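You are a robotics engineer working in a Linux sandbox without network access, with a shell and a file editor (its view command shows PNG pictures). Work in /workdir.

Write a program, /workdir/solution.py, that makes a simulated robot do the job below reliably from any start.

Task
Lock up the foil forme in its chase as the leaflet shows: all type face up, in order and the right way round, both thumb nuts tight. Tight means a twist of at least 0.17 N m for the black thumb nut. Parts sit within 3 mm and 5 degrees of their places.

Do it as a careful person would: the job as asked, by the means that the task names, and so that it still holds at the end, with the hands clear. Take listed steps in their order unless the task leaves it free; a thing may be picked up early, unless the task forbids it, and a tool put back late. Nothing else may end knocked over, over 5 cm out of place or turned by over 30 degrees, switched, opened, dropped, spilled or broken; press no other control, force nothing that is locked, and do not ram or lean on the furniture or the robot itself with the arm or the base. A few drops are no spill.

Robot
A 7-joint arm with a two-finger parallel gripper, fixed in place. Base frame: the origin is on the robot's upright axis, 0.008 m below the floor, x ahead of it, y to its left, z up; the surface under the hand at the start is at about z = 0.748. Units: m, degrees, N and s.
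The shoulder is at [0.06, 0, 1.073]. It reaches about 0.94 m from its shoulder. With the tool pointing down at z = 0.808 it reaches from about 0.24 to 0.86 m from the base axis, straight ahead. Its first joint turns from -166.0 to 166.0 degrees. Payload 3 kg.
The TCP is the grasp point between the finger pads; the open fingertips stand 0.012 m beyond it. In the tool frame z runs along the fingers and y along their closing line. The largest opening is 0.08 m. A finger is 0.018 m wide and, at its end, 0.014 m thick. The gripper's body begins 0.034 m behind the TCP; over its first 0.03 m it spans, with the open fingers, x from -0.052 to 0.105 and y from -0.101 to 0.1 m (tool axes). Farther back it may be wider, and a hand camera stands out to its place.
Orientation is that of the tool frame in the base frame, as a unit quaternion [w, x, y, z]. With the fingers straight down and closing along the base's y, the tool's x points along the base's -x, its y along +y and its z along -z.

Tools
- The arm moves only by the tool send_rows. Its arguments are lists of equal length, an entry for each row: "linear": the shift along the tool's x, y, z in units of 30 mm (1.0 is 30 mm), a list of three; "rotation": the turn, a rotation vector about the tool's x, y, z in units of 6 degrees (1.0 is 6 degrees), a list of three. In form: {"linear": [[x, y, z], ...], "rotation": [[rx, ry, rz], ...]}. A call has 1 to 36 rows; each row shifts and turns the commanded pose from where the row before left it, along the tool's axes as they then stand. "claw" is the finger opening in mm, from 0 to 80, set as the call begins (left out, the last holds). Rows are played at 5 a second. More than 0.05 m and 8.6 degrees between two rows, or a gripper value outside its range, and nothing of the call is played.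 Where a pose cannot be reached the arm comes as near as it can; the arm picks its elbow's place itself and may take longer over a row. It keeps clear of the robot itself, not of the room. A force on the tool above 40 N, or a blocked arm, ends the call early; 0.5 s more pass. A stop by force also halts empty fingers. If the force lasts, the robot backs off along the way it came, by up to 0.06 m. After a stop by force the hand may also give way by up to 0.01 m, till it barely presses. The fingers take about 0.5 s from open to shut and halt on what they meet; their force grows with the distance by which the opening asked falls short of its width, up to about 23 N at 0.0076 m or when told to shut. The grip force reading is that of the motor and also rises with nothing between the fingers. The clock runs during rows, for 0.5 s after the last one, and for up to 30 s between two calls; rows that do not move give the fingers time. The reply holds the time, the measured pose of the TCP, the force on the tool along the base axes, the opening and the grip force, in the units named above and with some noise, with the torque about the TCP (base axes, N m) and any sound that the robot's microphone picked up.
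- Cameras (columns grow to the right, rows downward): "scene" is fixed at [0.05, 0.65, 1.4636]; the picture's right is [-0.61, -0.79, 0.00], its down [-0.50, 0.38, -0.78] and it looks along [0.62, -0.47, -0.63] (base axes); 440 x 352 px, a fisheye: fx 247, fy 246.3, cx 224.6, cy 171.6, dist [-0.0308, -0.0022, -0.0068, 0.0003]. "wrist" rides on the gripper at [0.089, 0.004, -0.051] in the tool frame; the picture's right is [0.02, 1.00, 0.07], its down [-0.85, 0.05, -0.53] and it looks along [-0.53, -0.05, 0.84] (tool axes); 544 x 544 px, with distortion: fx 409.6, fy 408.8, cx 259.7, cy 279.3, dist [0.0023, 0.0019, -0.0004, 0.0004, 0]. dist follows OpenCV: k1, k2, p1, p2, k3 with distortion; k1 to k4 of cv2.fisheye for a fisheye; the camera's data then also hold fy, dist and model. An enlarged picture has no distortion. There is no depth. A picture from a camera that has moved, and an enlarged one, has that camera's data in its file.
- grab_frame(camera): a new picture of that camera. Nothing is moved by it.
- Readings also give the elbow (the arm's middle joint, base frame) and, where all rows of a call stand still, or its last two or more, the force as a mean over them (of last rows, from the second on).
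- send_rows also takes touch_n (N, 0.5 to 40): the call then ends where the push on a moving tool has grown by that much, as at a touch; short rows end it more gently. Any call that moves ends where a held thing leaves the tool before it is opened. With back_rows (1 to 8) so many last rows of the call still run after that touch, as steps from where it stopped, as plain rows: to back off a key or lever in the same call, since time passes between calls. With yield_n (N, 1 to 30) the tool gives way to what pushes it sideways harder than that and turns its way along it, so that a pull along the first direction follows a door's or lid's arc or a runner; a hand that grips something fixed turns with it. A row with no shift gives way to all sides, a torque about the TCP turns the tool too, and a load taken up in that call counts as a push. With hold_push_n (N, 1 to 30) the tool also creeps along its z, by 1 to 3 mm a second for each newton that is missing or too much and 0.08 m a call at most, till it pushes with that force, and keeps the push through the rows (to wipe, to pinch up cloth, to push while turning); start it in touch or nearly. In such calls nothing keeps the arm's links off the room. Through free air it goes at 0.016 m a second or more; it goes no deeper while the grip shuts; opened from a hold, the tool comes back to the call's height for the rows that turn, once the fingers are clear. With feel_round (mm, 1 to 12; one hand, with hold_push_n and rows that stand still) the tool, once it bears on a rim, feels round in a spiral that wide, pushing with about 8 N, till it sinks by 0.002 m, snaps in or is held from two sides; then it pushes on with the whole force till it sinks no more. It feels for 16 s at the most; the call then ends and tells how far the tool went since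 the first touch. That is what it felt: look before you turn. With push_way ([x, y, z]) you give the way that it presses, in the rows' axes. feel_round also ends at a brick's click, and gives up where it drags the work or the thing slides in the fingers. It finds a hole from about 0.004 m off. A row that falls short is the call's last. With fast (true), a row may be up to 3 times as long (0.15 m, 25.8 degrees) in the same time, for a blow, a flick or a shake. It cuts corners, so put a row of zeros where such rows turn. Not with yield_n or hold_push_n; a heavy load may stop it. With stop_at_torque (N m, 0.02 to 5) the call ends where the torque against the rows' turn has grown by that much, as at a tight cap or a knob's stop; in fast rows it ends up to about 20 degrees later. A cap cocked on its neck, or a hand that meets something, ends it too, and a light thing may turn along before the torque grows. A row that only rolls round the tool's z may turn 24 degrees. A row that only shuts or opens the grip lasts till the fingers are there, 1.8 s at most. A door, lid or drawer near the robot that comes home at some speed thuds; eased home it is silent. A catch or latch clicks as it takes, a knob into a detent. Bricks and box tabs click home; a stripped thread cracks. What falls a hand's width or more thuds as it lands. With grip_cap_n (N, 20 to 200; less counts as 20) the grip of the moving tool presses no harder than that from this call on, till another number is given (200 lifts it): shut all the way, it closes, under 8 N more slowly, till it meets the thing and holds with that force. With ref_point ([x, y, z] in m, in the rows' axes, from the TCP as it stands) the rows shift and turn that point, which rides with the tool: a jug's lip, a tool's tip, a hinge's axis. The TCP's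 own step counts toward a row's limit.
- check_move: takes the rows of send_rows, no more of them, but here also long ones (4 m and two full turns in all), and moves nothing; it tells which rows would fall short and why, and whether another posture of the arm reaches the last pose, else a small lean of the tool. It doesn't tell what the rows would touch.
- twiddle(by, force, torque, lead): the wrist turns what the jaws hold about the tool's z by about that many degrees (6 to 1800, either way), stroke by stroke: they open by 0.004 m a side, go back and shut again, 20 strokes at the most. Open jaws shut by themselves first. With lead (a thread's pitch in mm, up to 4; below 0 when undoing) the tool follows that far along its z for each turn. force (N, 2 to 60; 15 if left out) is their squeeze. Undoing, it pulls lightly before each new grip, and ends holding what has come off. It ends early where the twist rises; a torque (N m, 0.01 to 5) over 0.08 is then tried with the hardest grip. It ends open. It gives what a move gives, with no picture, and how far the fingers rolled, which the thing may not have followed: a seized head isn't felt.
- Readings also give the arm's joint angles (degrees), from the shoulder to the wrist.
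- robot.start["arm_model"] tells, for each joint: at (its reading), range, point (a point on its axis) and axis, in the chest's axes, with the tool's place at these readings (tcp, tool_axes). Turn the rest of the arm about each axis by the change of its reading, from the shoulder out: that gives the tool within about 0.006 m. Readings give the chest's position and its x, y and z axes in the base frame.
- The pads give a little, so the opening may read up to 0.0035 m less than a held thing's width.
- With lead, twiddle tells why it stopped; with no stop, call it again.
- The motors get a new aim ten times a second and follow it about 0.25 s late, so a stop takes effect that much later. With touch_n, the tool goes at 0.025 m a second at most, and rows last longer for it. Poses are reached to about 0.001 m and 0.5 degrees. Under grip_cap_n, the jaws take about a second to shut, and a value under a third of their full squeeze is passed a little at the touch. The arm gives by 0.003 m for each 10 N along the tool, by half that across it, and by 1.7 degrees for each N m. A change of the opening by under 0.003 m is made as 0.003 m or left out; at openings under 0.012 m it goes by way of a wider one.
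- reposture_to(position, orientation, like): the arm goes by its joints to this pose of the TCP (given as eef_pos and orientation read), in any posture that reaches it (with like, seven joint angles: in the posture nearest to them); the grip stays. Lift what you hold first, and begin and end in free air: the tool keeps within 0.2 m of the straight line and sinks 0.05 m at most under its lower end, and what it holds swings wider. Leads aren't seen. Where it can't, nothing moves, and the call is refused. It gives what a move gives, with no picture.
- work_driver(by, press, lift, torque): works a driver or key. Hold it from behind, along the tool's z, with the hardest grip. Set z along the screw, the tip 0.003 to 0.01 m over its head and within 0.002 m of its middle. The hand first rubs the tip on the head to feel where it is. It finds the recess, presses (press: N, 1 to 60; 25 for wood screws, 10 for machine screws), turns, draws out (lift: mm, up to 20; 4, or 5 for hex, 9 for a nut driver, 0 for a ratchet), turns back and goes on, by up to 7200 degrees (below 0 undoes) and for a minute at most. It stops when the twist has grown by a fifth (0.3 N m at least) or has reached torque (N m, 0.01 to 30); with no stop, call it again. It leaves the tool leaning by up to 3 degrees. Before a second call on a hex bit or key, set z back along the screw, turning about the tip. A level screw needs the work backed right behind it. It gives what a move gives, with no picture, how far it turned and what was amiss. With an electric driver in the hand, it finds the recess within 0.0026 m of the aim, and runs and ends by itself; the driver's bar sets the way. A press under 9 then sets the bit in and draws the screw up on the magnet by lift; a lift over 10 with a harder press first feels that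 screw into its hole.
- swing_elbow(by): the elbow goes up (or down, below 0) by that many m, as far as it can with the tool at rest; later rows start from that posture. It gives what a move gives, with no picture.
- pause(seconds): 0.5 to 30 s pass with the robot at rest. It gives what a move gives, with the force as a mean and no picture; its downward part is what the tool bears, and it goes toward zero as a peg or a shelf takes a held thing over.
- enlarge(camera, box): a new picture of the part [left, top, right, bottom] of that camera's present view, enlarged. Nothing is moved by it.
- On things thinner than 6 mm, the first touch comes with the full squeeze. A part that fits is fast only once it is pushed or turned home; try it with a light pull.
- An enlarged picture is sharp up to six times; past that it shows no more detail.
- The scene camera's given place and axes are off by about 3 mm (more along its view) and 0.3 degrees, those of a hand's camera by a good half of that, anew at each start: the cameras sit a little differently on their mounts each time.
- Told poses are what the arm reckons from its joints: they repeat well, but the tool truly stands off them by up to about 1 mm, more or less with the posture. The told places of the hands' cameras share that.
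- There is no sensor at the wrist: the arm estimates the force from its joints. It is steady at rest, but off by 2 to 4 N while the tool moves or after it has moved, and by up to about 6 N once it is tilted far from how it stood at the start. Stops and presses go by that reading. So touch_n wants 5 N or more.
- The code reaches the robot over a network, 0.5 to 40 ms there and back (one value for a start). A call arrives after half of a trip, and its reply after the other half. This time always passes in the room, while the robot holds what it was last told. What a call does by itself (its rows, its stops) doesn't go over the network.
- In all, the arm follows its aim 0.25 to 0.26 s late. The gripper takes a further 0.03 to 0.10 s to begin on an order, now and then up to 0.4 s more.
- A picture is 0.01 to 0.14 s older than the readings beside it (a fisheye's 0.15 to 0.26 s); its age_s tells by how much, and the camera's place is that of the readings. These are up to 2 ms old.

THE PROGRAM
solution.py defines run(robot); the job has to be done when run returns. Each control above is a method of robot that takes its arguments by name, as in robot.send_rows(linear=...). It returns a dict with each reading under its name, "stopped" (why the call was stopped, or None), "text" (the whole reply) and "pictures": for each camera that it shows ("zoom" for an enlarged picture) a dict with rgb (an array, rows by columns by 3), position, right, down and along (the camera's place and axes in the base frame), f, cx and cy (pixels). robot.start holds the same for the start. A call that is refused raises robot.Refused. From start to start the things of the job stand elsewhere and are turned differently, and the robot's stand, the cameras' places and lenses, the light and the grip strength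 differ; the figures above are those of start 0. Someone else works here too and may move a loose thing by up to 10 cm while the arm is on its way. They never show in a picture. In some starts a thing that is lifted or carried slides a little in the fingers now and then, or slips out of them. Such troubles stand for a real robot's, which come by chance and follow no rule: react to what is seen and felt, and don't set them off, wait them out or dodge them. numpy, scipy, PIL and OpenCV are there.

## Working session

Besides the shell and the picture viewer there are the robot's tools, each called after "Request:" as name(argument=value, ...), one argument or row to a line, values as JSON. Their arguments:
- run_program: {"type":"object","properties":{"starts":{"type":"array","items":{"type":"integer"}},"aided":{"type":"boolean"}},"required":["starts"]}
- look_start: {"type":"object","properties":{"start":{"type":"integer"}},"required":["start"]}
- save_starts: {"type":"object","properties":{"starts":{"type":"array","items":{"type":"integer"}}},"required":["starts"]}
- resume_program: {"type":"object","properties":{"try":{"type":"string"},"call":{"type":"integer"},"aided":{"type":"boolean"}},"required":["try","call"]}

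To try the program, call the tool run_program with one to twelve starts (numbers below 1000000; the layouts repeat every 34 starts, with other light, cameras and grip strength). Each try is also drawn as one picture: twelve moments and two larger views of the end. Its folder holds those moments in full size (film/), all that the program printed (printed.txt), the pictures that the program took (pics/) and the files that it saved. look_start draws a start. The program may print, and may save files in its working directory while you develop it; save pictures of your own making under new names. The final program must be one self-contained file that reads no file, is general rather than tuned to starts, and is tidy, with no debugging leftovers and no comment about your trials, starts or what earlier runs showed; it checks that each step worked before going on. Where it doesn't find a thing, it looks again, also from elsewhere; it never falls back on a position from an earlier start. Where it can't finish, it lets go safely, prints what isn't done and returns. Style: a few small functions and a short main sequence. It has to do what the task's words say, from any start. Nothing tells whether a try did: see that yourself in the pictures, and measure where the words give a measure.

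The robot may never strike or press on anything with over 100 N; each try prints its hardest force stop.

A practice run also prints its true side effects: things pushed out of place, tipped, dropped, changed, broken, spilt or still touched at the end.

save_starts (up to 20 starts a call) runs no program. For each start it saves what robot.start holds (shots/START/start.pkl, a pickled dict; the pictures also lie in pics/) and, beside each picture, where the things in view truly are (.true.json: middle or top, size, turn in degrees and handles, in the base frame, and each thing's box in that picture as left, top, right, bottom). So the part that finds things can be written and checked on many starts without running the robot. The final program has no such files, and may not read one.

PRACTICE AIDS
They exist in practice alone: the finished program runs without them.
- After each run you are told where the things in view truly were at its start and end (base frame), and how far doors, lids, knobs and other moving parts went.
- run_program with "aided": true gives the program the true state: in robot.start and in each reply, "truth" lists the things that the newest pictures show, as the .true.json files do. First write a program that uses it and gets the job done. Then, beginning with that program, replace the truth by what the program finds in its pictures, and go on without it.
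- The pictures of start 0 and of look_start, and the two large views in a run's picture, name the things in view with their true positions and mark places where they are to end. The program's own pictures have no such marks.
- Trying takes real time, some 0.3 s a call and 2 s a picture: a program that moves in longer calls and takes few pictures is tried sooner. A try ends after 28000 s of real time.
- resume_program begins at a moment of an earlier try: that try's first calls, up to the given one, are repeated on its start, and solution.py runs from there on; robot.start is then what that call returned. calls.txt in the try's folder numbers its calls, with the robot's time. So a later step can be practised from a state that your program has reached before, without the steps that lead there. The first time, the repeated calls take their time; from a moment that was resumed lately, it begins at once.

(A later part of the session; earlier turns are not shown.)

```bash
cd /workdir && ls -la src dev runs | head -120 && cat dev/ed.py
```

```text
dev:
total 2240
drwxr-xr-x 2 agent agent    4096 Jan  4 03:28 .
drwxr-xr-x 9 agent agent    4096 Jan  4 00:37 ..
-rw-r--r-- 1 agent agent    2560 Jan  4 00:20 base.py
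-rw-r--r-- 1 agent agent    3242 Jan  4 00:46 cal.pkl
-rw-r--r-- 1 agent agent    1415 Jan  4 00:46 cal.py
-rw-r--r-- 1 agent agent    1640 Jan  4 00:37 collect.py
-rw-r--r-- 1 agent agent     801 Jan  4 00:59 collect2.py
-rw-r--r-- 1 agent agent  328512 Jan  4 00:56 det.pkl
-rw-r--r-- 1 agent agent    1008 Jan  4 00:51 det.py
-rw-r--r-- 1 agent agent     801 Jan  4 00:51 det2.py
-rw-r--r-- 1 agent agent  535026 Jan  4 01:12 det3.pkl
-rw-r--r-- 1 agent agent     707 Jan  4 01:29 ed.py
-rw-r--r-- 1 agent agent    1139 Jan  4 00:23 geo.py
-rw-r--r-- 1 agent agent    3446 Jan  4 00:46 glyphs.pkl
-rw-r--r-- 1 agent agent    2225 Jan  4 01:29 lib.py
-rw-r--r-- 1 agent agent    2848 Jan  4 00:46 meas.py
-rw-r--r-- 1 agent agent    1735 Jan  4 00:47 meas2.py
-rw-r--r-- 1 agent agent     757 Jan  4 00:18 mont.py
-rw-r--r-- 1 agent agent 1323902 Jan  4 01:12 obs.pkl
-rw-r--r-- 1 agent agent    1879 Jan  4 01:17 obs.py
-rw-r--r-- 1 agent agent     812 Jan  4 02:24 rep.py
-rw-r--r-- 1 agent agent    3509 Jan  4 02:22 sim.py
-rw-r--r-- 1 agent agent    1069 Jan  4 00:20 stats.py
-rw-r--r-- 1 agent agent    5758 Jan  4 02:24 trace.py
-rw-r--r-- 1 agent agent     595 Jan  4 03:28 tw.py
-rw-r--r-- 1 agent agent    3711 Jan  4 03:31 x1.py

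runs:
total 240
drwxr-xr-x 60 agent agent 4096 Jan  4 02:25 .
drwxr-xr-x  9 agent agent 4096 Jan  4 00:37 ..
drwxr-xr-x  4 agent agent 4096 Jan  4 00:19 002_start0
drwxr-xr-x  4 agent agent 4096 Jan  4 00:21 003_start0
drwxr-xr-x  4 agent agent 4096 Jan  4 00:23 004_start0
drwxr-xr-x  4 agent agent 4096 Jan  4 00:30 005_start0
drwxr-xr-x  4 agent agent 4096 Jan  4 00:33 006_start0
drwxr-xr-x  4 agent agent 4096 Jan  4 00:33 006_start10
drwxr-xr-x  4 agent agent 4096 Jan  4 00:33 006_start13
drwxr-xr-x  4 agent agent 4096 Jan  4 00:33 006_start2
drwxr-xr-x  4 agent agent 4096 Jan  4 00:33 006_start4
drwxr-xr-x  4 agent agent 4096 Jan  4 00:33 006_start8
drwxr-xr-x  4 agent agent 4096 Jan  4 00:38 007_start0
drwxr-xr-x  4 agent agent 4096 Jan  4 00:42 008_start1
drwxr-xr-x  4 agent agent 4096 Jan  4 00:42 008_start10
drwxr-xr-x  4 agent agent 4096 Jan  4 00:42 008_start11
drwxr-xr-x  4 agent agent 4096 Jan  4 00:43 008_start13
drwxr-xr-x  4 agent agent 4096 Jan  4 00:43 008_start2
drwxr-xr-x  4 agent agent 4096 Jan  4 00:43 008_start3
drwxr-xr-x  4 agent agent 4096 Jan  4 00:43 008_start4
drwxr-xr-x  4 agent agent 4096 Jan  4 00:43 008_start5
drwxr-xr-x  4 agent agent 4096 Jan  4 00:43 008_start6
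drwxr-xr-x  4 agent agent 4096 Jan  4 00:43 008_start7
drwxr-xr-x  4 agent agent 4096 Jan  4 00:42 008_start8
drwxr-xr-x  4 agent agent 4096 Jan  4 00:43 008_start9
drwxr-xr-x  4 agent agent 4096 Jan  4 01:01 009_start0
drwxr-xr-x  4 agent agent 4096 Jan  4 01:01 009_start1
drwxr-xr-x  4 agent agent 4096 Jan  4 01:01 009_start12
drwxr-xr-x  4 agent agent 4096 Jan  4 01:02 009_start14
drwxr-xr-x  4 agent agent 4096 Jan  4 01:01 009_start15
drwxr-xr-x  4 agent agent 4096 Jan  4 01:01 009_start16
drwxr-xr-x  4 agent agent 4096 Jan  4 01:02 009_start17
drwxr-xr-x  4 agent agent 4096 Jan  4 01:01 009_start19
drwxr-xr-x  4 agent agent 4096 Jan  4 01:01 009_start2
drwxr-xr-x  4 agent agent 4096 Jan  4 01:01 009_start3
drwxr-xr-x  4 agent agent 4096 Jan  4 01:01 009_start5
drwxr-xr-x  4 agent agent 4096 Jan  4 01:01 009_start8
drwxr-xr-x  4 agent agent 4096 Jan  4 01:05 010_start2
drwxr-xr-x  4 agent agent 4096 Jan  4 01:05 011_start2
drwxr-xr-x  4 agent agent 4096 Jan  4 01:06 012_start2
drwxr-xr-x  4 agent agent 4096 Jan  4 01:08 013_start2
drwxr-xr-x  4 agent agent 4096 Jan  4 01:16 014_start2
drwxr-xr-x  4 agent agent 4096 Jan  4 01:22 015_start10
drwxr-xr-x  4 agent agent 4096 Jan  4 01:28 015_start9
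drwxr-xr-x  4 agent agent 4096 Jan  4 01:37 016_start9
drwxr-xr-x  4 agent agent 4096 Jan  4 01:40 017_start9
drwxr-xr-x  4 agent agent 4096 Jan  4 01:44 018_start9
drwxr-xr-x  4 agent agent 4096 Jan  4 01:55 019_start9
drwxr-xr-x  4 agent agent 4096 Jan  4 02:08 020_start9
drwxr-xr-x  4 agent agent 4096 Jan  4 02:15 021_start9
drwxr-xr-x  4 agent agent 4096 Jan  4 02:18 022_start9
drwxr-xr-x  4 agent agent 4096 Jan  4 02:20 023_start9
drwxr-xr-x  4 agent agent 4096 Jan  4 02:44 024_start0
drwxr-xr-x  4 agent agent 4096 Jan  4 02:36 024_start1
drwxr-xr-x  4 agent agent 4096 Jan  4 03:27 024_start2
drwxr-xr-x  4 agent agent 4096 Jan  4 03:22 024_start3
drwxr-xr-x  4 agent agent 4096 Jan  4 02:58 024_start5
drwxr-xr-x  4 agent agent 4096 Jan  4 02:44 024_start6
drwxr-xr-x  4 agent agent 4096 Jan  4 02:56 024_start7
drwxr-xr-x  4 agent agent 4096 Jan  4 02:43 024_start8

src:
total 84
drwxr-xr-x 2 agent agent  4096 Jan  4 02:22 .
drwxr-xr-x 9 agent agent  4096 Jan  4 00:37 ..
-rw-r--r-- 1 agent agent  2197 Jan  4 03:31 a1_head.py
-rw-r--r-- 1 agent agent  7706 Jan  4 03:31 a2_things.py
-rw-r--r-- 1 agent agent  7461 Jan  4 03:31 b1_view.py
-rw-r--r-- 1 agent agent  7831 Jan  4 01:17 b2_find.py
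-rw-r--r-- 1 agent agent  3005 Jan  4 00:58 b3_room.py
-rw-r--r-- 1 agent agent  8327 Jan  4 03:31 c_arm.py
-rw-r--r-- 1 agent agent  5018 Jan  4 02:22 d_survey.py
-rw-r--r-- 1 agent agent     0 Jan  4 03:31 e_bench.py
-rw-r--r-- 1 agent agent 10713 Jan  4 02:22 f_handle.py
-rw-r--r-- 1 agent agent  9839 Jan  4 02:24 g_job.py
import re,glob
def _f(p): return glob.glob(f'/workdir/src/{p}*.py')[0] if '/' not in p else p
def sub(p,a,b,n=1):
    p=_f(p);s=open(p).read();assert a in s,(p,a);open(p,'w').write(s.replace(a,b) if n==0 else s.replace(a,b,n))
def redef(p,text,name=None):
    """replace a def (top level or method) by text"""
    p=_f(p);s=open(p).read();text=text.strip('\n');ind=re.match(r' *',text).group() if text else None
    name=name or re.search(r'def (\w+)',text).group(1)
    m=re.search(r'^( *)def %s\('%name,s,re.M);assert m,name;ind=m.group(1)
    e=re.compile(r'\n\n+(?= {0,%d}\S|\Z)'%len(ind)).search(s,m.end())
    open(p,'w').write(s[:m.start()]+text+s[e.start():] if text else s[:m.start()]+s[e.end():])
```

```bash
cd /workdir && cat /tmp/e.py
```

```text
exec(open('/workdir/dev/ed.py').read())
sub('a1','import dataclass, replace','import dataclass, field, replace')
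s=open('src/a2_things.py').read();a=s.index('@dataclass(eq=False)\nclass Thing');b=s.index('    def corners(')
s=s[:a]+'''@dataclass(eq=False)
class Thing(Pose):
    """A block; pos is the middle of its underside. If it has fallen over, lie turns its own axes into these."""
    kind: str
    score: float = 0.0
    lie: np.ndarray = field(default_factory=lambda: np.eye(3))

    @property
    def size(self):
        return np.abs(self.lie) @ SIZES[self.kind] * MM

    @property
    def face_up(self):
        return self.lie[2, 2] > 0.5

    @property
    def height(self):
        return self.size[2] + RELIEF * (self.kind in FACES and self.face_up)

    @property
    def top(self):
        return self.world(self.size * UP)

    @property
    def middle(self):
        return self.world(self.size * UP / 2)

    def lying(self, lie):
        """The same block, with another of its sides counted as the underside."""
        other = replace(self, rot=self.rot @ self.lie @ lie.T, lie=lie)
        return other.shifted(self.middle - other.middle)

    def on_lowest_side(self):
        return self.lying(max(LIES, key=lambda lie: (self.rot @ self.lie)[2] @ lie[2] + 1e-6 * lie[0, 0]))

    def fallen_flat(self):
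        """The block after it has dropped flat about its lowest corner."""
        leaning = self.on_lowest_side()
        flat = replace(leaning, rot=Rotation.align_vectors([UP], [leaning.rot[:, 2]])[0].as_matrix() @ leaning.rot)
        lowest = leaning.corners()[:, 2].argmin()
        return flat.shifted(leaning.corners()[lowest] - flat.corners()[lowest])

'''+s[b:]
s=s.replace('''# The bars' hue''','''LIES = Rotation.create_group("O").as_matrix().round()
# The bars' hue''')
s=s.replace('''        """Points all over the top; of the chase, on its frame and studs."""
        x, y = np.meshgrid(*(np.linspace(-side / 2, side / 2, int(side / 0.004) + 2) for side in self.size[:2]))
        points = np.c_[x.ravel(), y.ravel(), np.full(x.size, self.height)]
''','''        """Points all over the top, and below it on a tall thing; of the chase, on its frame and studs."""
        x, y = (np.linspace(-side / 2, side / 2, int(side / 0.004) + 2) for side in self.size[:2])
        points = np.stack(np.meshgrid(x, y, np.arange(self.height, 0.0, -0.025)), -1).reshape(-1, 3)
''')
open('src/a2_things.py','w').write(s)
sub('b1','''    half, height, eye = thing.size[:2] / 2, thing.size[2], thing.local(eye)
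''','''    half, height, eye = thing.size[:2] / 2, thing.size[2], thing.local(eye)
    own = thing.inverse @ thing.lying(np.eye(3))
''')
sub('b1','''if eye[2] > height else []:
        loop = np.c_[loop, np.full(len(loop), thing.height)]''','''if unit(eye - own.top) @ own.rot[:, 2] > 0.3 else []:
        loop = own.world(np.c_[loop, np.full(len(loop), own.height)])''')
redef('c_','''
    def wrist(self, pose):
        """What a tool pose needs: the last joint's angle, the wrist's distance from the shoulder, and its bend."""
        back = heading(pose.local(self.shoulder))
        joint = pose.world(0.088 * level(back) - 0.207 * UP) - self.shoulder
        stretch = np.linalg.norm(joint)
        fold = np.arccos(min((FOREARM ** 2 + stretch ** 2 - UPPER_ARM ** 2) / (2 * FOREARM * stretch), 1.0))
        bend = np.arctan2(-pose.rot[2, 2], pose.rot[:, 2] @ level(heading(joint))) + np.arcsin(joint[2] / stretch) - fold
        return wrap(45.0 - back) - 45.0, stretch, np.degrees(bend)
''')
redef('c_','''
    def reaches(self, pose):
        roll, stretch, bend = self.wrist(pose)
        sideways = abs(pose.rot[:, 2] @ level(self.bearing(pose.pos) + 90.0))
        return abs(roll + 45.0) < 156.0 - 50.0 * sideways and stretch < 0.716 and bend > 7.0
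''')
sub('c_','WIDEST = 0.08\n','WIDEST = 0.08\nUPPER_ARM, FOREARM = 0.327, 0.393\n')
redef('e_','''
    def passes(self, obstacles, pose):
        """Whether the hand and its load are high enough at a pose, and keep off these obstacles."""
        if self.held:
            load = (pose @ self.held).on_lowest_side()
            lowest = load.corners()[:, 2].min()
            if lowest < self.table + CARRY or np.any(load.distance(obstacles[obstacles[:, 2] > lowest - 0.008]) < 0.008):
                return False
        return (hand_bottom(pose, self.arm.gap) > self.table + CARRY
                and hand_clearance(obstacles, pose, self.arm.gap) > 0.008)
''')
redef('e_','''
    def travel(self, goal):
        """Goes up, across and down to a pose, as low as is safe."""
        arm, obstacles = self.arm, self.obstacles()
        obstacles = obstacles[obstacles[:, 2] > self.table + CARRY - 0.008]
        arm.lift_elbow()
        for height in self.table + np.array([0.055, 0.061, 0.075, 0.1, 0.14, 0.18, 0.22, 0.28, 0.36]):
            over = [pose.shifted(max(height - pose.pos[2], 0.0) * UP) for pose in (arm.pose, goal)]
            if all(self.passes(obstacles, pose) for pose in arm.line(*over, 0.02)):
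                break
        arm.go(*over, goal)
''')
sub('e_','\n\nclass Bench','\n\nCARRY = 0.04\n\n\nclass Bench')
sub('e_','chase.score < 0.6:','chase.score < 0.5:')
redef('e_','''
    def see(self, part, others=()):
        """Takes a close look at a part from where the hand is."""
        view, fits = self.arm.look(part.corners(0.015)), []
        for x, y in itertools.product((0, 3.5, -3.5), repeat=2):
            fits.append(fit([view], part.slid(x, y), (3, 2, 1.2, 0.6), others))
            if fits[-1].score > 0.78:
                break
        seen = max(fits, key=lambda thing: thing.score)
        if seen.score < 0.55:
            raise Trouble(f"the {part.kind} is not where it was thought to be")
        return seen

    def circle(self, target, distance, tilt, points=None):
        """Pictures of a spot from all sides that there is room on."""
        arm, views = self.arm, []
        for yaw in arm.bearing(target) + np.arange(-100, 200, 58):
            poses = [arm.viewpoint(target, tool_down(yaw, less), distance) for less in (tilt, tilt - 15, tilt - 30)]
            for pose in [pose for pose in poses if self.room(self.tall, pose, WIDEST) > 0.01][:1]:
                self.travel(pose)
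                views.append(arm.look(points))
        return views
''')
redef('f_','',name='in_fingers');redef('f_','',name='allow_for_slide')
sub('f_','< 0.002\n','< 0.003\n')
redef('f_','''
def pick(bench, part, grip, gap):
    """Looks closely at a loose part, takes it and lifts it."""
    arm = bench.arm
    bench.travel((part @ grip).slid(0, 0, 0, -100))
    bench.loose = [other for other in bench.loose if np.linalg.norm(other.pos - part.pos) > MM]
    pose = bench.see(part, bench.things()) @ grip
    arm.go(pose.slid(0, 0, 0, -35), claw=gap / MM)
    arm.go(pose, step=0.005, touch_n=9)
    arm.claw(0.0)
    if not holds(arm, grip_width(part, grip)):
        arm.claw(gap)
        raise Trouble(f"the fingers missed the {part.kind}")
    bench.held = (part @ grip).inverse @ part
    arm.go(pose.shifted(0.03 * UP), step=0.012)
''')
sub('f_','allow_for_slide(bench, pick(bench, *plan[:3]))','pick(bench, *plan[:3])')
sub('f_','''    bench.travel(pose.shifted(0.05 * UP))
    bench.arm.touch(pose, -UP, before=0.01, beyond=0.005)
    let_go(bench)
    bench.loose.append(spot)
''','''    bench.travel(pose.shifted(0.035 * UP))
    bench.arm.touch(pose, -UP, before=0.008, beyond=0.005)
    bench.loose.append(spot.fallen_flat())
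    if bench.arm.pose.pos[2] > pose.pos[2] + 0.009:
        raise Trouble(f"something lies where the {spot.kind} was to go")
    let_go(bench)
''')
sub('f_','if not arm.touch(pose, -UP) or','if not arm.touch(pose, -UP, beyond=0.007) or')
sub('f_','''    arm.go(arm.pose.shifted(-0.003 * way), arm.pose.shifted(0.05 * UP - 0.003 * way), step=0.012)
''','''    clear = arm.pose.shifted(-0.003 * way)
    arm.go(clear)
    arm.go(clear, clear.shifted(0.05 * UP), step=0.012)
''')
sub('g_','''                sitting = pick(bench, *plan[:3])
                bench.travel((plan[3] @ plan[1]).shifted(0.045 * UP))
                bench.see_chase()
                allow_for_slide(bench, sitting)
''','''                pick(bench, *plan[:3])
                bench.travel((plan[3] @ plan[1]).shifted(0.033 * UP))
                bench.see_chase()
''')
redef('g_','''
def lay_in(bench, spot):
    """Lowers the held part to the floor, clear of its left neighbour, moves it up to that and lets go."""
    arm, pose = bench.arm, bench.chase @ spot @ bench.held.inverse
    left = bench.chase.rot @ LEFT * (0.0 if spot.kind in ("green", "quoin") else 0.004)
    arm.go(pose.shifted(0.03 * UP - left))
    arm.touch(pose.shifted(-left), -UP)
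    slid = arm.pose.pos[2] - pose.pos[2]
    if slid > 0.007 or not holds(arm, grip_width(bench.held, bench.held.inverse)):
        raise Trouble(f"the {spot.kind} did not get down to the floor")
    if left.any():
        arm.move(pose.shifted((slid + 0.003) * UP - left), pose.shifted((slid + 0.003) * UP), step=0.005, touch_n=7)
        arm.touch(arm.pose.shifted(-0.003 * UP), -UP, before=0.003)
    bench.set.append(spot)
    let_go(bench)
''')
sub('g_','''    bench.set[index] = replace(part, rot=place.rot).shifted(distance * way)''','''    bench.set[index] = replace(part, rot=place.rot).shifted((distance + 0.5 * MM) * way)''')
```

```bash
cd /workdir && cat > dev/ed.py <<'EOF'
import re,glob
def _f(p): return glob.glob(f'/workdir/src/{p}*.py')[0] if '/' not in p else p
def sub(p,a,b,n=1):
    p=_f(p);s=open(p).read();assert a in s,(p,a);t=s.replace(a,b) if n==0 else s.replace(a,b,n);open(p,'w').write(t)
def redef(p,text,name=None):
    """replace a def (top level or method) by text"""
    p=_f(p);s=open(p).read();text=text.strip('\n')
    name=name or re.search(r'def (\w+)',text).group(1)
    m=re.search(r'^( *)def %s\('%name,s,re.M);assert m,name;ind=m.group(1)
    e=re.compile(r'\n\n+(?= {0,%d}\S)|\n*\Z'%len(ind)).search(s,m.end())
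    t=s[:m.start()]+text+s[e.start():] if text else s[:m.start()]+s[e.end():]
    t=t.rstrip('\n')+'\n'
    open(p,'w').write(t)
EOF
python - <<'EOF'
s=open('/workdir/runs/024_start5/solution.py').read()
a=s.index('\n\nclass Bench'); b=s.index('# ----',a)
print(repr(s[a-200:a+30])); print(repr(s[b-100:b+150]))
print(repr(open('/workdir/src/f_handle.py').read()[:200]))
print(repr(open('/workdir/src/d_survey.py').read()[-200:]))
EOF
git status 2>&1 | head -3
```

```text
'ted(votes, key=votes.get, reverse=True):\n        if votes[thing] > 0.27 and sum(part.kind == thing.kind for part in parts) < wanted.count(thing.kind):\n            parts.append(thing)\n    return parts\n\n\nclass Bench:\n    """What is '
'          raise Trouble(f"the {part.kind} is not where it was thought to be")\n        return seen\n\n\n# ---------------------------------------------------------------- planning grips\n\ndef grip_width(part, grip):\n    return part.size[0] if part.kind =='
'\n\n# ---------------------------------------------------------------- planning grips\n\ndef grip_width(part, grip):\n    return part.size[0] if part.kind == "nut" else np.abs(grip.rot[:, 1]) @ part.size\n\n'
'ted(votes, key=votes.get, reverse=True):\n        if votes[thing] > 0.27 and sum(part.kind == thing.kind for part in parts) < wanted.count(thing.kind):\n            parts.append(thing)\n    return parts\n'
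bash: line 219: git: command not found
```

```bash
cd /workdir && python - <<'EOF'
s=open('/workdir/runs/024_start5/solution.py').read()
a=s.index('\n\nclass Bench'); b=s.index('\n\n# ----',a)
open('/workdir/src/e_bench.py','w').write(s[a:b].rstrip('\n')+'\n')
e=open('/tmp/e.py').read()
i=e.index("redef('e_','''\n    def passes")
exec(open('/workdir/dev/ed.py').read())
exec(e[i:])
EOF
mkdir -p bak && cp -r src bak/src_$(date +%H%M) ; cat src/a1_head.py src/a2_things.py src/b1_view.py | cut -c1-200
```

```text
"""Sets the foil forme in its chase, step by step as on the leaflet, and locks it up.

Lengths are in m and angles in degrees, unless a name or comment says otherwise.
"""
import functools
import itertools
from dataclasses import dataclass, field, replace

import cv2
import numpy as np
from scipy import ndimage
from scipy.optimize import least_squares
from scipy.sparse import csgraph
from scipy.spatial import Delaunay, KDTree, distance
from scipy.spatial.transform import Rotation

MM = 0.001
UP = np.array([0.0, 0.0, 1.0])


class Trouble(Exception):
    """A step did not work."""


# ---------------------------------------------------------------- geometry

def unit(v):
    return v / np.linalg.norm(v, axis=-1, keepdims=True)


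def wrap(angle, period=360.0):
    return (angle + period / 2) % period - period / 2


def turn(axis, angle):
    return Rotation.from_euler(axis, angle, degrees=True).as_matrix()


def heading(v):
    return np.degrees(np.arctan2(v[1], v[0]))


def level(angle):
    """The level unit vector with this heading."""
    return np.array([np.cos(np.radians(angle)), np.sin(np.radians(angle)), 0.0])


def tool_down(yaw, tilt=0.0):
    """Fingers down and camera looking toward yaw; tilt swings the fingertips that way."""
    return turn("z", yaw) @ turn("y", 180.0 - tilt)


@dataclass(eq=False)
class Pose:
    """A frame; a @ b is b, given in a's frame, seen from outside."""
    pos: np.ndarray
    rot: np.ndarray

    def __matmul__(self, inner):
        return replace(inner, pos=self.world(inner.pos), rot=self.rot @ inner.rot)

    @property
    def inverse(self):
        return Pose(-self.pos @ self.rot, self.rot.T)

    @property
    def yaw(self):
        return heading(self.rot[:, 0])

    def world(self, points):
        return self.pos + np.asarray(points) @ self.rot.T

    def local(self, points):
        return (points - self.pos) @ self.rot

    def shifted(self, shift):
        return replace(self, pos=self.pos + shift)

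    def slid(self, x, y, yaw=0.0, z=0.0):
        """The same, shifted (mm) along its own axes and turned."""
        return replace(self, pos=self.world(np.array([x, y, z]) * MM), rot=self.rot @ turn("z", yaw))


# ---------------------------------------------------------------- the things

# Length, width and height in mm. Faces of type and rules stand RELIEF above that.
SIZES = {"chase": (228, 204, 17), "red": (144, 18, 12), "green": (144, 24, 12), "reglet": (144, 12, 12),
         "rule": (144, 12, 21.3), "quoin": (59.5, 29.5, 12), "nut": (24, 24, 10),
         "peace": (36, 36, 21.3), "level": (36, 36, 21.3), "enter": (36, 36, 21.3), "exit": (36, 36, 21.3),
         "flower": (28, 30, 21.3), "seven": (22, 30, 21.3), "two": (22, 30, 21.3), "nought": (22, 30, 21.3),
         "finger": (24, 30, 60), "palm": (44, 210, 64)}
RELIEF = 2 * MM
INSIDE = np.array([200.0, 176.0]) * MM
FLOOR = 8 * MM
STUDS = np.array([[-27.2, -72.6, 26.0], [84.6, 15.7, 26.0]]) * MM
BORES = {"quoin": 8 * MM, "nut": 6.5 * MM}
TYPE = ("peace", "level", "enter", "exit", "flower", "seven", "two", "nought")
# The turn after which a thing looks the same again.
SYMMETRY = {kind: 360 if kind in TYPE else 180 for kind in SIZES} | {"flower": 180, "nought": 180, "nut": 30}
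LIES = Rotation.create_group("O").as_matrix().round()
# The bars' hue, how far it may be off, and their least saturation.
HUES = {"red": (-2, 14, 0.7), "green": (148, 25, 0.3), "reglet": (22, 18, 0.35), "rule": (42, 25, 0.3)}

# Outlines of the raised faces as they lie in the forme: x,y in 0.1 mm, the raised side to the left.
FACE_OUTLINES = {
    "peace": "-36,-9 29,-8 46,-28 46,-33 40,-38 -8,-52 -31,-26 / -140,113 -140,40 -105,39 -101,44 -97,79 -6,79 -4,77 "
             "-8,72 -8,63 7,34 3,28 -149,26 -150,-4 -147,-7 -86,-9 -71,-38 -49,-66 -54,-72 -142,-113 -143,-123 "
             "-140,-129 -122,-146 -112,-147 -83,-129 -16,-99 50,-131 114,-149 124,-149 144,-123 143,-116 62,-95 "
             "41,-86 37,-79 103,-55 107,-51 107,-43 88,-21 84,-10 144,-6 148,1 148,26 57,29 35,69 34,77 97,79 100,76 "
             "103,40 110,37 134,37 141,44 141,108 137,114 30,115 27,122 35,135 34,142 16,149 -2,151 -26,115",
    "level": "69,110 75,104 55,62 45,32 45,20 62,10 22,8 20,105 24,109 / -24,110 -19,105 -19,10 -53,8 -51,12 -41,16 "
             "-40,25 -63,72 -74,105 -70,109 / -124,150 -132,144 -132,112 -113,109 -104,104 -112,99 -113,88 -75,9 "
             "-143,8 -150,2 -150,-30 -26,-32 -21,-35 -17,-148 15,-149 19,-146 20,-37 23,-33 146,-32 149,-29 149,1 "
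             "143,8 79,9 91,48 110,90 108,98 97,105 131,111 132,144 125,150",
    "enter": "55,149 47,149 33,138 -2,101 -27,63 -68,-21 -89,-55 -120,-90 -150,-112 -133,-148 -121,-146 -99,-130 "
             "-67,-97 -40,-54 -6,12 28,-59 51,-91 80,-121 120,-149 130,-147 149,-129 149,-117 103,-85 71,-49 57,-27 "
             "34,24 23,66 42,91 70,116 68,132",
    "exit": "131,119 94,121 88,115 86,38 26,38 23,43 22,146 15,150 -15,150 -24,141 -24,40 -87,38 -90,43 -91,118 "
            "-102,122 -132,121 -137,114 -135,4 -128,0 -25,-1 -23,-86 -25,-95 -101,-94 -105,-89 -106,-7 -144,-5 "
            "-150,-11 -149,-146 -146,-149 -106,-149 -105,-137 -101,-132 147,-131 150,-122 150,-15 146,-6 112,-5 "
            "103,-11 101,-95 27,-95 23,-89 23,-5 27,0 129,0 133,4",
    "flower": "14,-26 1,-29 -20,-26 -34,-36 -41,-49 -40,-82 -35,-91 -19,-103 -4,-106 13,-103 34,-86 40,-74 41,-60 "
              "34,-43 / -8,15 -15,8 -15,-7 -9,-13 1,-14 12,-5 14,3 3,15 / -80,41 -91,36 -106,16 -106,-14 -100,-26 "
              "-84,-38 -57,-40 -44,-34 -29,-17 -28,17 -41,33 -55,41 / 61,43 39,36 26,20 29,4 26,-19 42,-36 68,-41 "
              "84,-35 99,-21 105,-9 106,4 99,22 89,33 76,41 / -18,105 -27,100 -40,83 -41,51 -35,39 -19,27 -10,30 "
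              "13,27 21,31 35,46 41,63 39,78 34,88 13,105 -3,108",
    "seven": "-79,120 -82,116 -82,92 -53,52 -29,-1 -18,-53 -14,-116 -11,-119 27,-118 30,-90 26,-52 16,-8 -3,41 "
             "-26,80 73,82 77,85 77,118 66,121",
    "two": "-25,115 -41,106 -62,81 -68,63 -68,35 -64,18 -38,-29 4,-76 2,-81 -7,-82 -73,-81 -80,-90 -80,-111 "
           "-72,-120 77,-119 79,-90 30,-46 -2,-9 -22,26 -26,52 -20,68 -10,78 4,84 28,80 54,59 61,59 79,74 80,86 "
           "61,104 39,115 20,120 -7,120",
    "nought": "-10,84 5,84 18,75 32,49 36,28 36,-27 33,-43 18,-74 5,-83 -13,-81 -23,-73 -35,-42 -38,-17 -38,15 -33,52 "
              "-25,72 / -16,119 -34,114 -50,104 -68,77 -79,34 -81,-16 -71,-69 -56,-96 -43,-108 -25,-116 11,-119 "
              "31,-113 50,-98 68,-70 79,-25 79,29 67,74 48,101 32,114 12,120",
    "rule": "698,15 698,35 -698,35 -698,15 / 698,-35 698,-15 -698,-15 -698,-35",
}
FACES = {kind: [np.array([pair.split(",") for pair in loop.split()], float) * 0.1 * MM for loop in text.split("/")]
         for kind, text in FACE_OUTLINES.items()}
POCKETS = {kind: [np.array([(x - 19, -y), (x - 19, y), (x + 19, y), (x + 19, -y)]) * MM for x in (-46, 0, 46)]
           for kind, y in (("red", 5), ("green", 8))}


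@dataclass(eq=False)
class Thing(Pose):
    """A block; pos is the middle of its underside. If it has fallen over, lie turns its own axes into these."""
    kind: str
    score: float = 0.0
    lie: np.ndarray = field(default_factory=lambda: np.eye(3))

    @property
    def size(self):
        return np.abs(self.lie) @ SIZES[self.kind] * MM

    @property
    def face_up(self):
        return self.lie[2, 2] > 0.5

    @property
    def height(self):
        return self.size[2] + RELIEF * (self.kind in FACES and self.face_up)

    @property
    def top(self):
        return self.world(self.size * UP)

    @property
    def middle(self):
        return self.world(self.size * UP / 2)

    def lying(self, lie):
        """The same block, with another of its sides counted as the underside."""
        other = replace(self, rot=self.rot @ self.lie @ lie.T, lie=lie)
        return other.shifted(self.middle - other.middle)

    def on_lowest_side(self):
        return self.lying(max(LIES, key=lambda lie: (self.rot @ self.lie)[2] @ lie[2] + 1e-6 * lie[0, 0]))

    def fallen_flat(self):
        """The block after it has dropped flat about its lowest corner."""
        leaning = self.on_lowest_side()
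        flat = replace(leaning, rot=Rotation.align_vectors([UP], [leaning.rot[:, 2]])[0].as_matrix() @ leaning.rot)
        lowest = leaning.corners()[:, 2].argmin()
        return flat.shifted(leaning.corners()[lowest] - flat.corners()[lowest])

    def corners(self, margin=0.0):
        signs = np.array(list(itertools.product((-0.5, 0.5), (-0.5, 0.5), (0, 1))))
        return self.world(signs * (self.size + [2 * margin, 2 * margin, 0]))

    def skin(self):
        """Points all over the top, and below it on a tall thing; of the chase, on its frame and studs."""
        x, y = (np.linspace(-side / 2, side / 2, int(side / 0.004) + 2) for side in self.size[:2])
        points = np.stack(np.meshgrid(x, y, np.arange(self.height, 0.0, -0.025)), -1).reshape(-1, 3)
        if self.kind == "chase":
            frame = points[np.any(np.abs(points[:, :2]) > INSIDE / 2, axis=1)]
            points = np.vstack([frame, np.clip(frame, [*-INSIDE / 2, 0], [*INSIDE / 2, 1])] +
                               [STUDS + 3 * MM * level(angle) for angle in range(0, 360, 45)])
        return self.world(points)

    def distance(self, points):
        """How far points lie outside the outline, seen from above."""
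        return (np.abs(self.local(points)[..., :2]) - self.size[:2] / 2).max(-1)

    def hides(self, points, eye):
        """Which points lie behind this block, seen from eye."""
        start = self.local(eye)
        way = self.local(points) - start + 1e-12
        near, far = (self.size * [-0.5, -0.5, 0] - start) / way, (self.size * [0.5, 0.5, 1] - start) / way
        enter, leave = np.minimum(near, far).max(-1), np.maximum(near, far).min(-1)
        return (enter < leave) & (enter < 1.003) & (leave > 0)


# ---------------------------------------------------------------- pictures

class View:
    """A picture with its camera; error is the mount's turn (rad) and shift in the camera's axes."""

    def __init__(self, picture, error, fingers=()):
        self.picture, self.fingers = picture, list(fingers)
        self.rgb = picture["rgb"].astype(np.float32)
        self.focus = np.array([picture["f"], picture.get("fy", picture["f"])])
        self.centre = np.array([picture["cx"], picture["cy"]])
        self.dist = np.array(picture.get("dist", np.zeros(5)), float)
        self.told = Rotation.from_matrix(np.c_[picture["right"], picture["down"], picture["along"]])
        self.correct(error)

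    def correct(self, error):
        self.eye = np.array(self.picture["position"]) + self.told.apply(error[3:])
        self.axes = (self.told * Rotation.from_rotvec(error[:3])).as_matrix()

    def project(self, points):
        local = (points - self.eye) @ self.axes
        depth = np.maximum(local[..., 2], 0.01)
        x, y = np.clip(local[..., 0] / depth, -1.2, 1.2), np.clip(local[..., 1] / depth, -1.2, 1.2)
        k1, k2, p1, p2, k3 = self.dist
        r = x * x + y * y
        gain = 1 + r * (k1 + r * (k2 + r * k3))
        bent = (x * gain + 2 * p1 * x * y + p2 * (r + 2 * x * x), y * gain + 2 * p2 * x * y + p1 * (r + 2 * y * y))
        return np.stack(bent, -1) * self.focus + self.centre

    def rays(self, pixels):
        flat = cv2.undistortPoints(((pixels - self.centre) / self.focus)[None], np.eye(3), self.dist).reshape(-1, 2)
        return unit(np.c_[flat, np.ones(len(flat))] @ self.axes.T)

    def sees(self, points, others=()):
        pixels = self.project(points)
        seen = np.all((pixels > 3) & (pixels < len(self.rgb) - 4), -1)
        for other in self.fingers + list(others):
            seen &= ~other.hides(points, self.eye)
        return seen

    def sample(self, pixels):
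        pixels = pixels.astype(np.float32)
        return cv2.remap(self.rgb, pixels[..., 0], pixels[..., 1], cv2.INTER_CUBIC, borderMode=cv2.BORDER_REPLICATE)

    def pixel_size(self, point):
        return (point - self.eye) @ self.axes[:, 2] / self.focus[0]


def outline(thing, eye):
    """Points on the edges of a thing that show from eye, the edges' directions, and which are of its face."""
    half, height, eye = thing.size[:2] / 2, thing.size[2], thing.local(eye)
    own = thing.inverse @ thing.lying(np.eye(3))
    foot = (3.0 if thing.kind == "quoin" else 0.6) * MM
    points, along = [], []

    def line(a, b, fewest=8):
        count = int(np.clip(np.linalg.norm(b - a) / (3 * MM), fewest, 40))
        points.append(a + np.linspace(0, 1, count + 2)[1:-1, None] * (b - a))
        along.append(np.tile(unit(b - a), (count, 1)))

    def arc(radius, z, angles):
        points.append([radius * level(angle) + z * UP for angle in angles])
        along.append([level(angle + 90) for angle in angles])

    if thing.kind in BORES:
        arc(BORES[thing.kind] / 2, height, np.arange(0, 360, 12))
    if thing.kind == "nut":
        angles = np.arange(0, 360, 3.7)
        facing = np.array([level(angle) @ eye > half[0] for angle in angles])
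        arc(half[0], height, angles[~facing])
        if facing.any():
            arc(half[0], foot, angles[facing])
    else:
        for axis, sign in itertools.product((0, 1), (-1, 1)):
            out, side = sign * np.eye(3)[axis], np.eye(3)[1 - axis]
            facing = eye @ out > half[axis]
            rims = [(half, foot if facing else height)]
            if thing.kind == "chase":
                rims.append((INSIDE / 2, height if eye @ out > INSIDE[axis] / 2 else FLOOR))
            elif facing:
                rims.append((half, height))
                for end in (-side, side):
                    if eye @ end < half[1 - axis]:
                        corner = out * half[axis] + end * half[1 - axis]
                        line(corner + foot * UP, corner + height * UP)
            for reach, z in rims:
                middle = out * reach[axis] + z * UP
                line(middle - side * reach[1 - axis], middle + side * reach[1 - axis])
    plain = sum(map(len, points))
    relief = FACES | POCKETS if np.linalg.norm(eye) < 0.26 else FACES
    for loop in relief.get(thing.kind, []) if unit(eye - own.top) @ own.rot[:, 2] > 0.3 else []:
        loop = own.world(np.c_[loop, np.full(len(loop), own.height)])
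        for a, b in zip(loop, np.roll(loop, -1, 0)):
            line(a, b, 1 if thing.kind in TYPE else 4)
    points = np.vstack(points)
    return points, np.vstack(along), np.arange(len(points)) >= plain


def edge_profiles(view, thing, span, others=()):
    """The colour gradient across each visible edge point of a thing, up to span to either side."""
    points, along, raised = outline(thing, view.eye)
    seen = view.sees(thing.world(points), others)
    if seen.sum() < 12:
        raise Trouble(f"the {thing.kind} is out of sight")
    points, along, raised = points[seen], along[seen], raised[seen]
    pixels = view.project(thing.world(points))
    tangents = unit(view.project(thing.world(points + along * 0.1 * MM)) - pixels)
    normals = tangents[:, ::-1] * [-1, 1]
    offsets = np.arange(-(reach := int(max(span / view.pixel_size(thing.pos), 2)) + 2), reach + 0.1, 0.5)
    across = pixels[:, None] + offsets[:, None] * normals[:, None]
    colours = np.mean([view.sample(across + shift * tangents[:, None]) for shift in (-3, -1.5, 0, 1.5, 3)], 0)
    slope = 2 * ndimage.gaussian_filter1d(colours, 1.6, axis=1, order=1, mode="nearest")
    slope[raised] = np.minimum(slope[raised], 0.0)
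    slope += slope - slope.mean(-1, keepdims=True)
    light = ndimage.gaussian_filter1d(colours.mean(-1), 8, axis=1, mode="nearest")
    return points, pixels, normals, offsets, np.linalg.norm(slope, axis=-1), np.maximum(light, 0) + 20


def edge_marks(view, thing, span, others=()):
    """Pairs model points with the nearest strong edges; gives a function for their weighted misses."""
    points, pixels, normals, offsets, slope, light = edge_profiles(view, thing, span, others)
    peaks = (slope[:, 1:-1] >= slope[:, :-2]) & (slope[:, 1:-1] > slope[:, 2:])
    merit = (slope / light * np.exp(-(offsets / offsets[-1]) ** 2))[:, 1:-1] * peaks
    rows, best = np.arange(len(points)), merit.argmax(1) + 1
    before, at, after = (slope[rows, best + k] for k in (-1, 0, 1))
    shift = offsets[best] + np.clip(0.25 * (after - before) / (2 * at - before - after + 1e-6), -0.5, 0.5)
    found = pixels + shift[:, None] * normals
    weight = np.clip(merit.max(1) / 0.08, 0, 1)
    return lambda moved: ((view.project(moved.world(points)) - found) * normals).sum(1), weight


def fit(views, thing, spans=(2.5, 1.2, 0.6), others=(), moved=Thing.slid, unknowns=3):
    """Moves a thing onto the edges in the pictures; its score is the share of its edges that were met."""
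    for span in spans:
        marks = [edge_marks(view, thing, span * MM, others) for view in views]
        grain = max(0.2 * span * MM / views[0].pixel_size(thing.pos), 0.4)

        def misses(change):
            return np.concatenate([miss(moved(thing, *change)) * weight for miss, weight in marks] + [0.05 * change])

        thing = moved(thing, *least_squares(misses, np.zeros(unknowns), loss="cauchy", f_scale=grain).x)
    thing.score = np.mean(np.concatenate([(np.abs(miss(thing)) < 3 * grain) * weight for miss, weight in marks]))
    return thing
```

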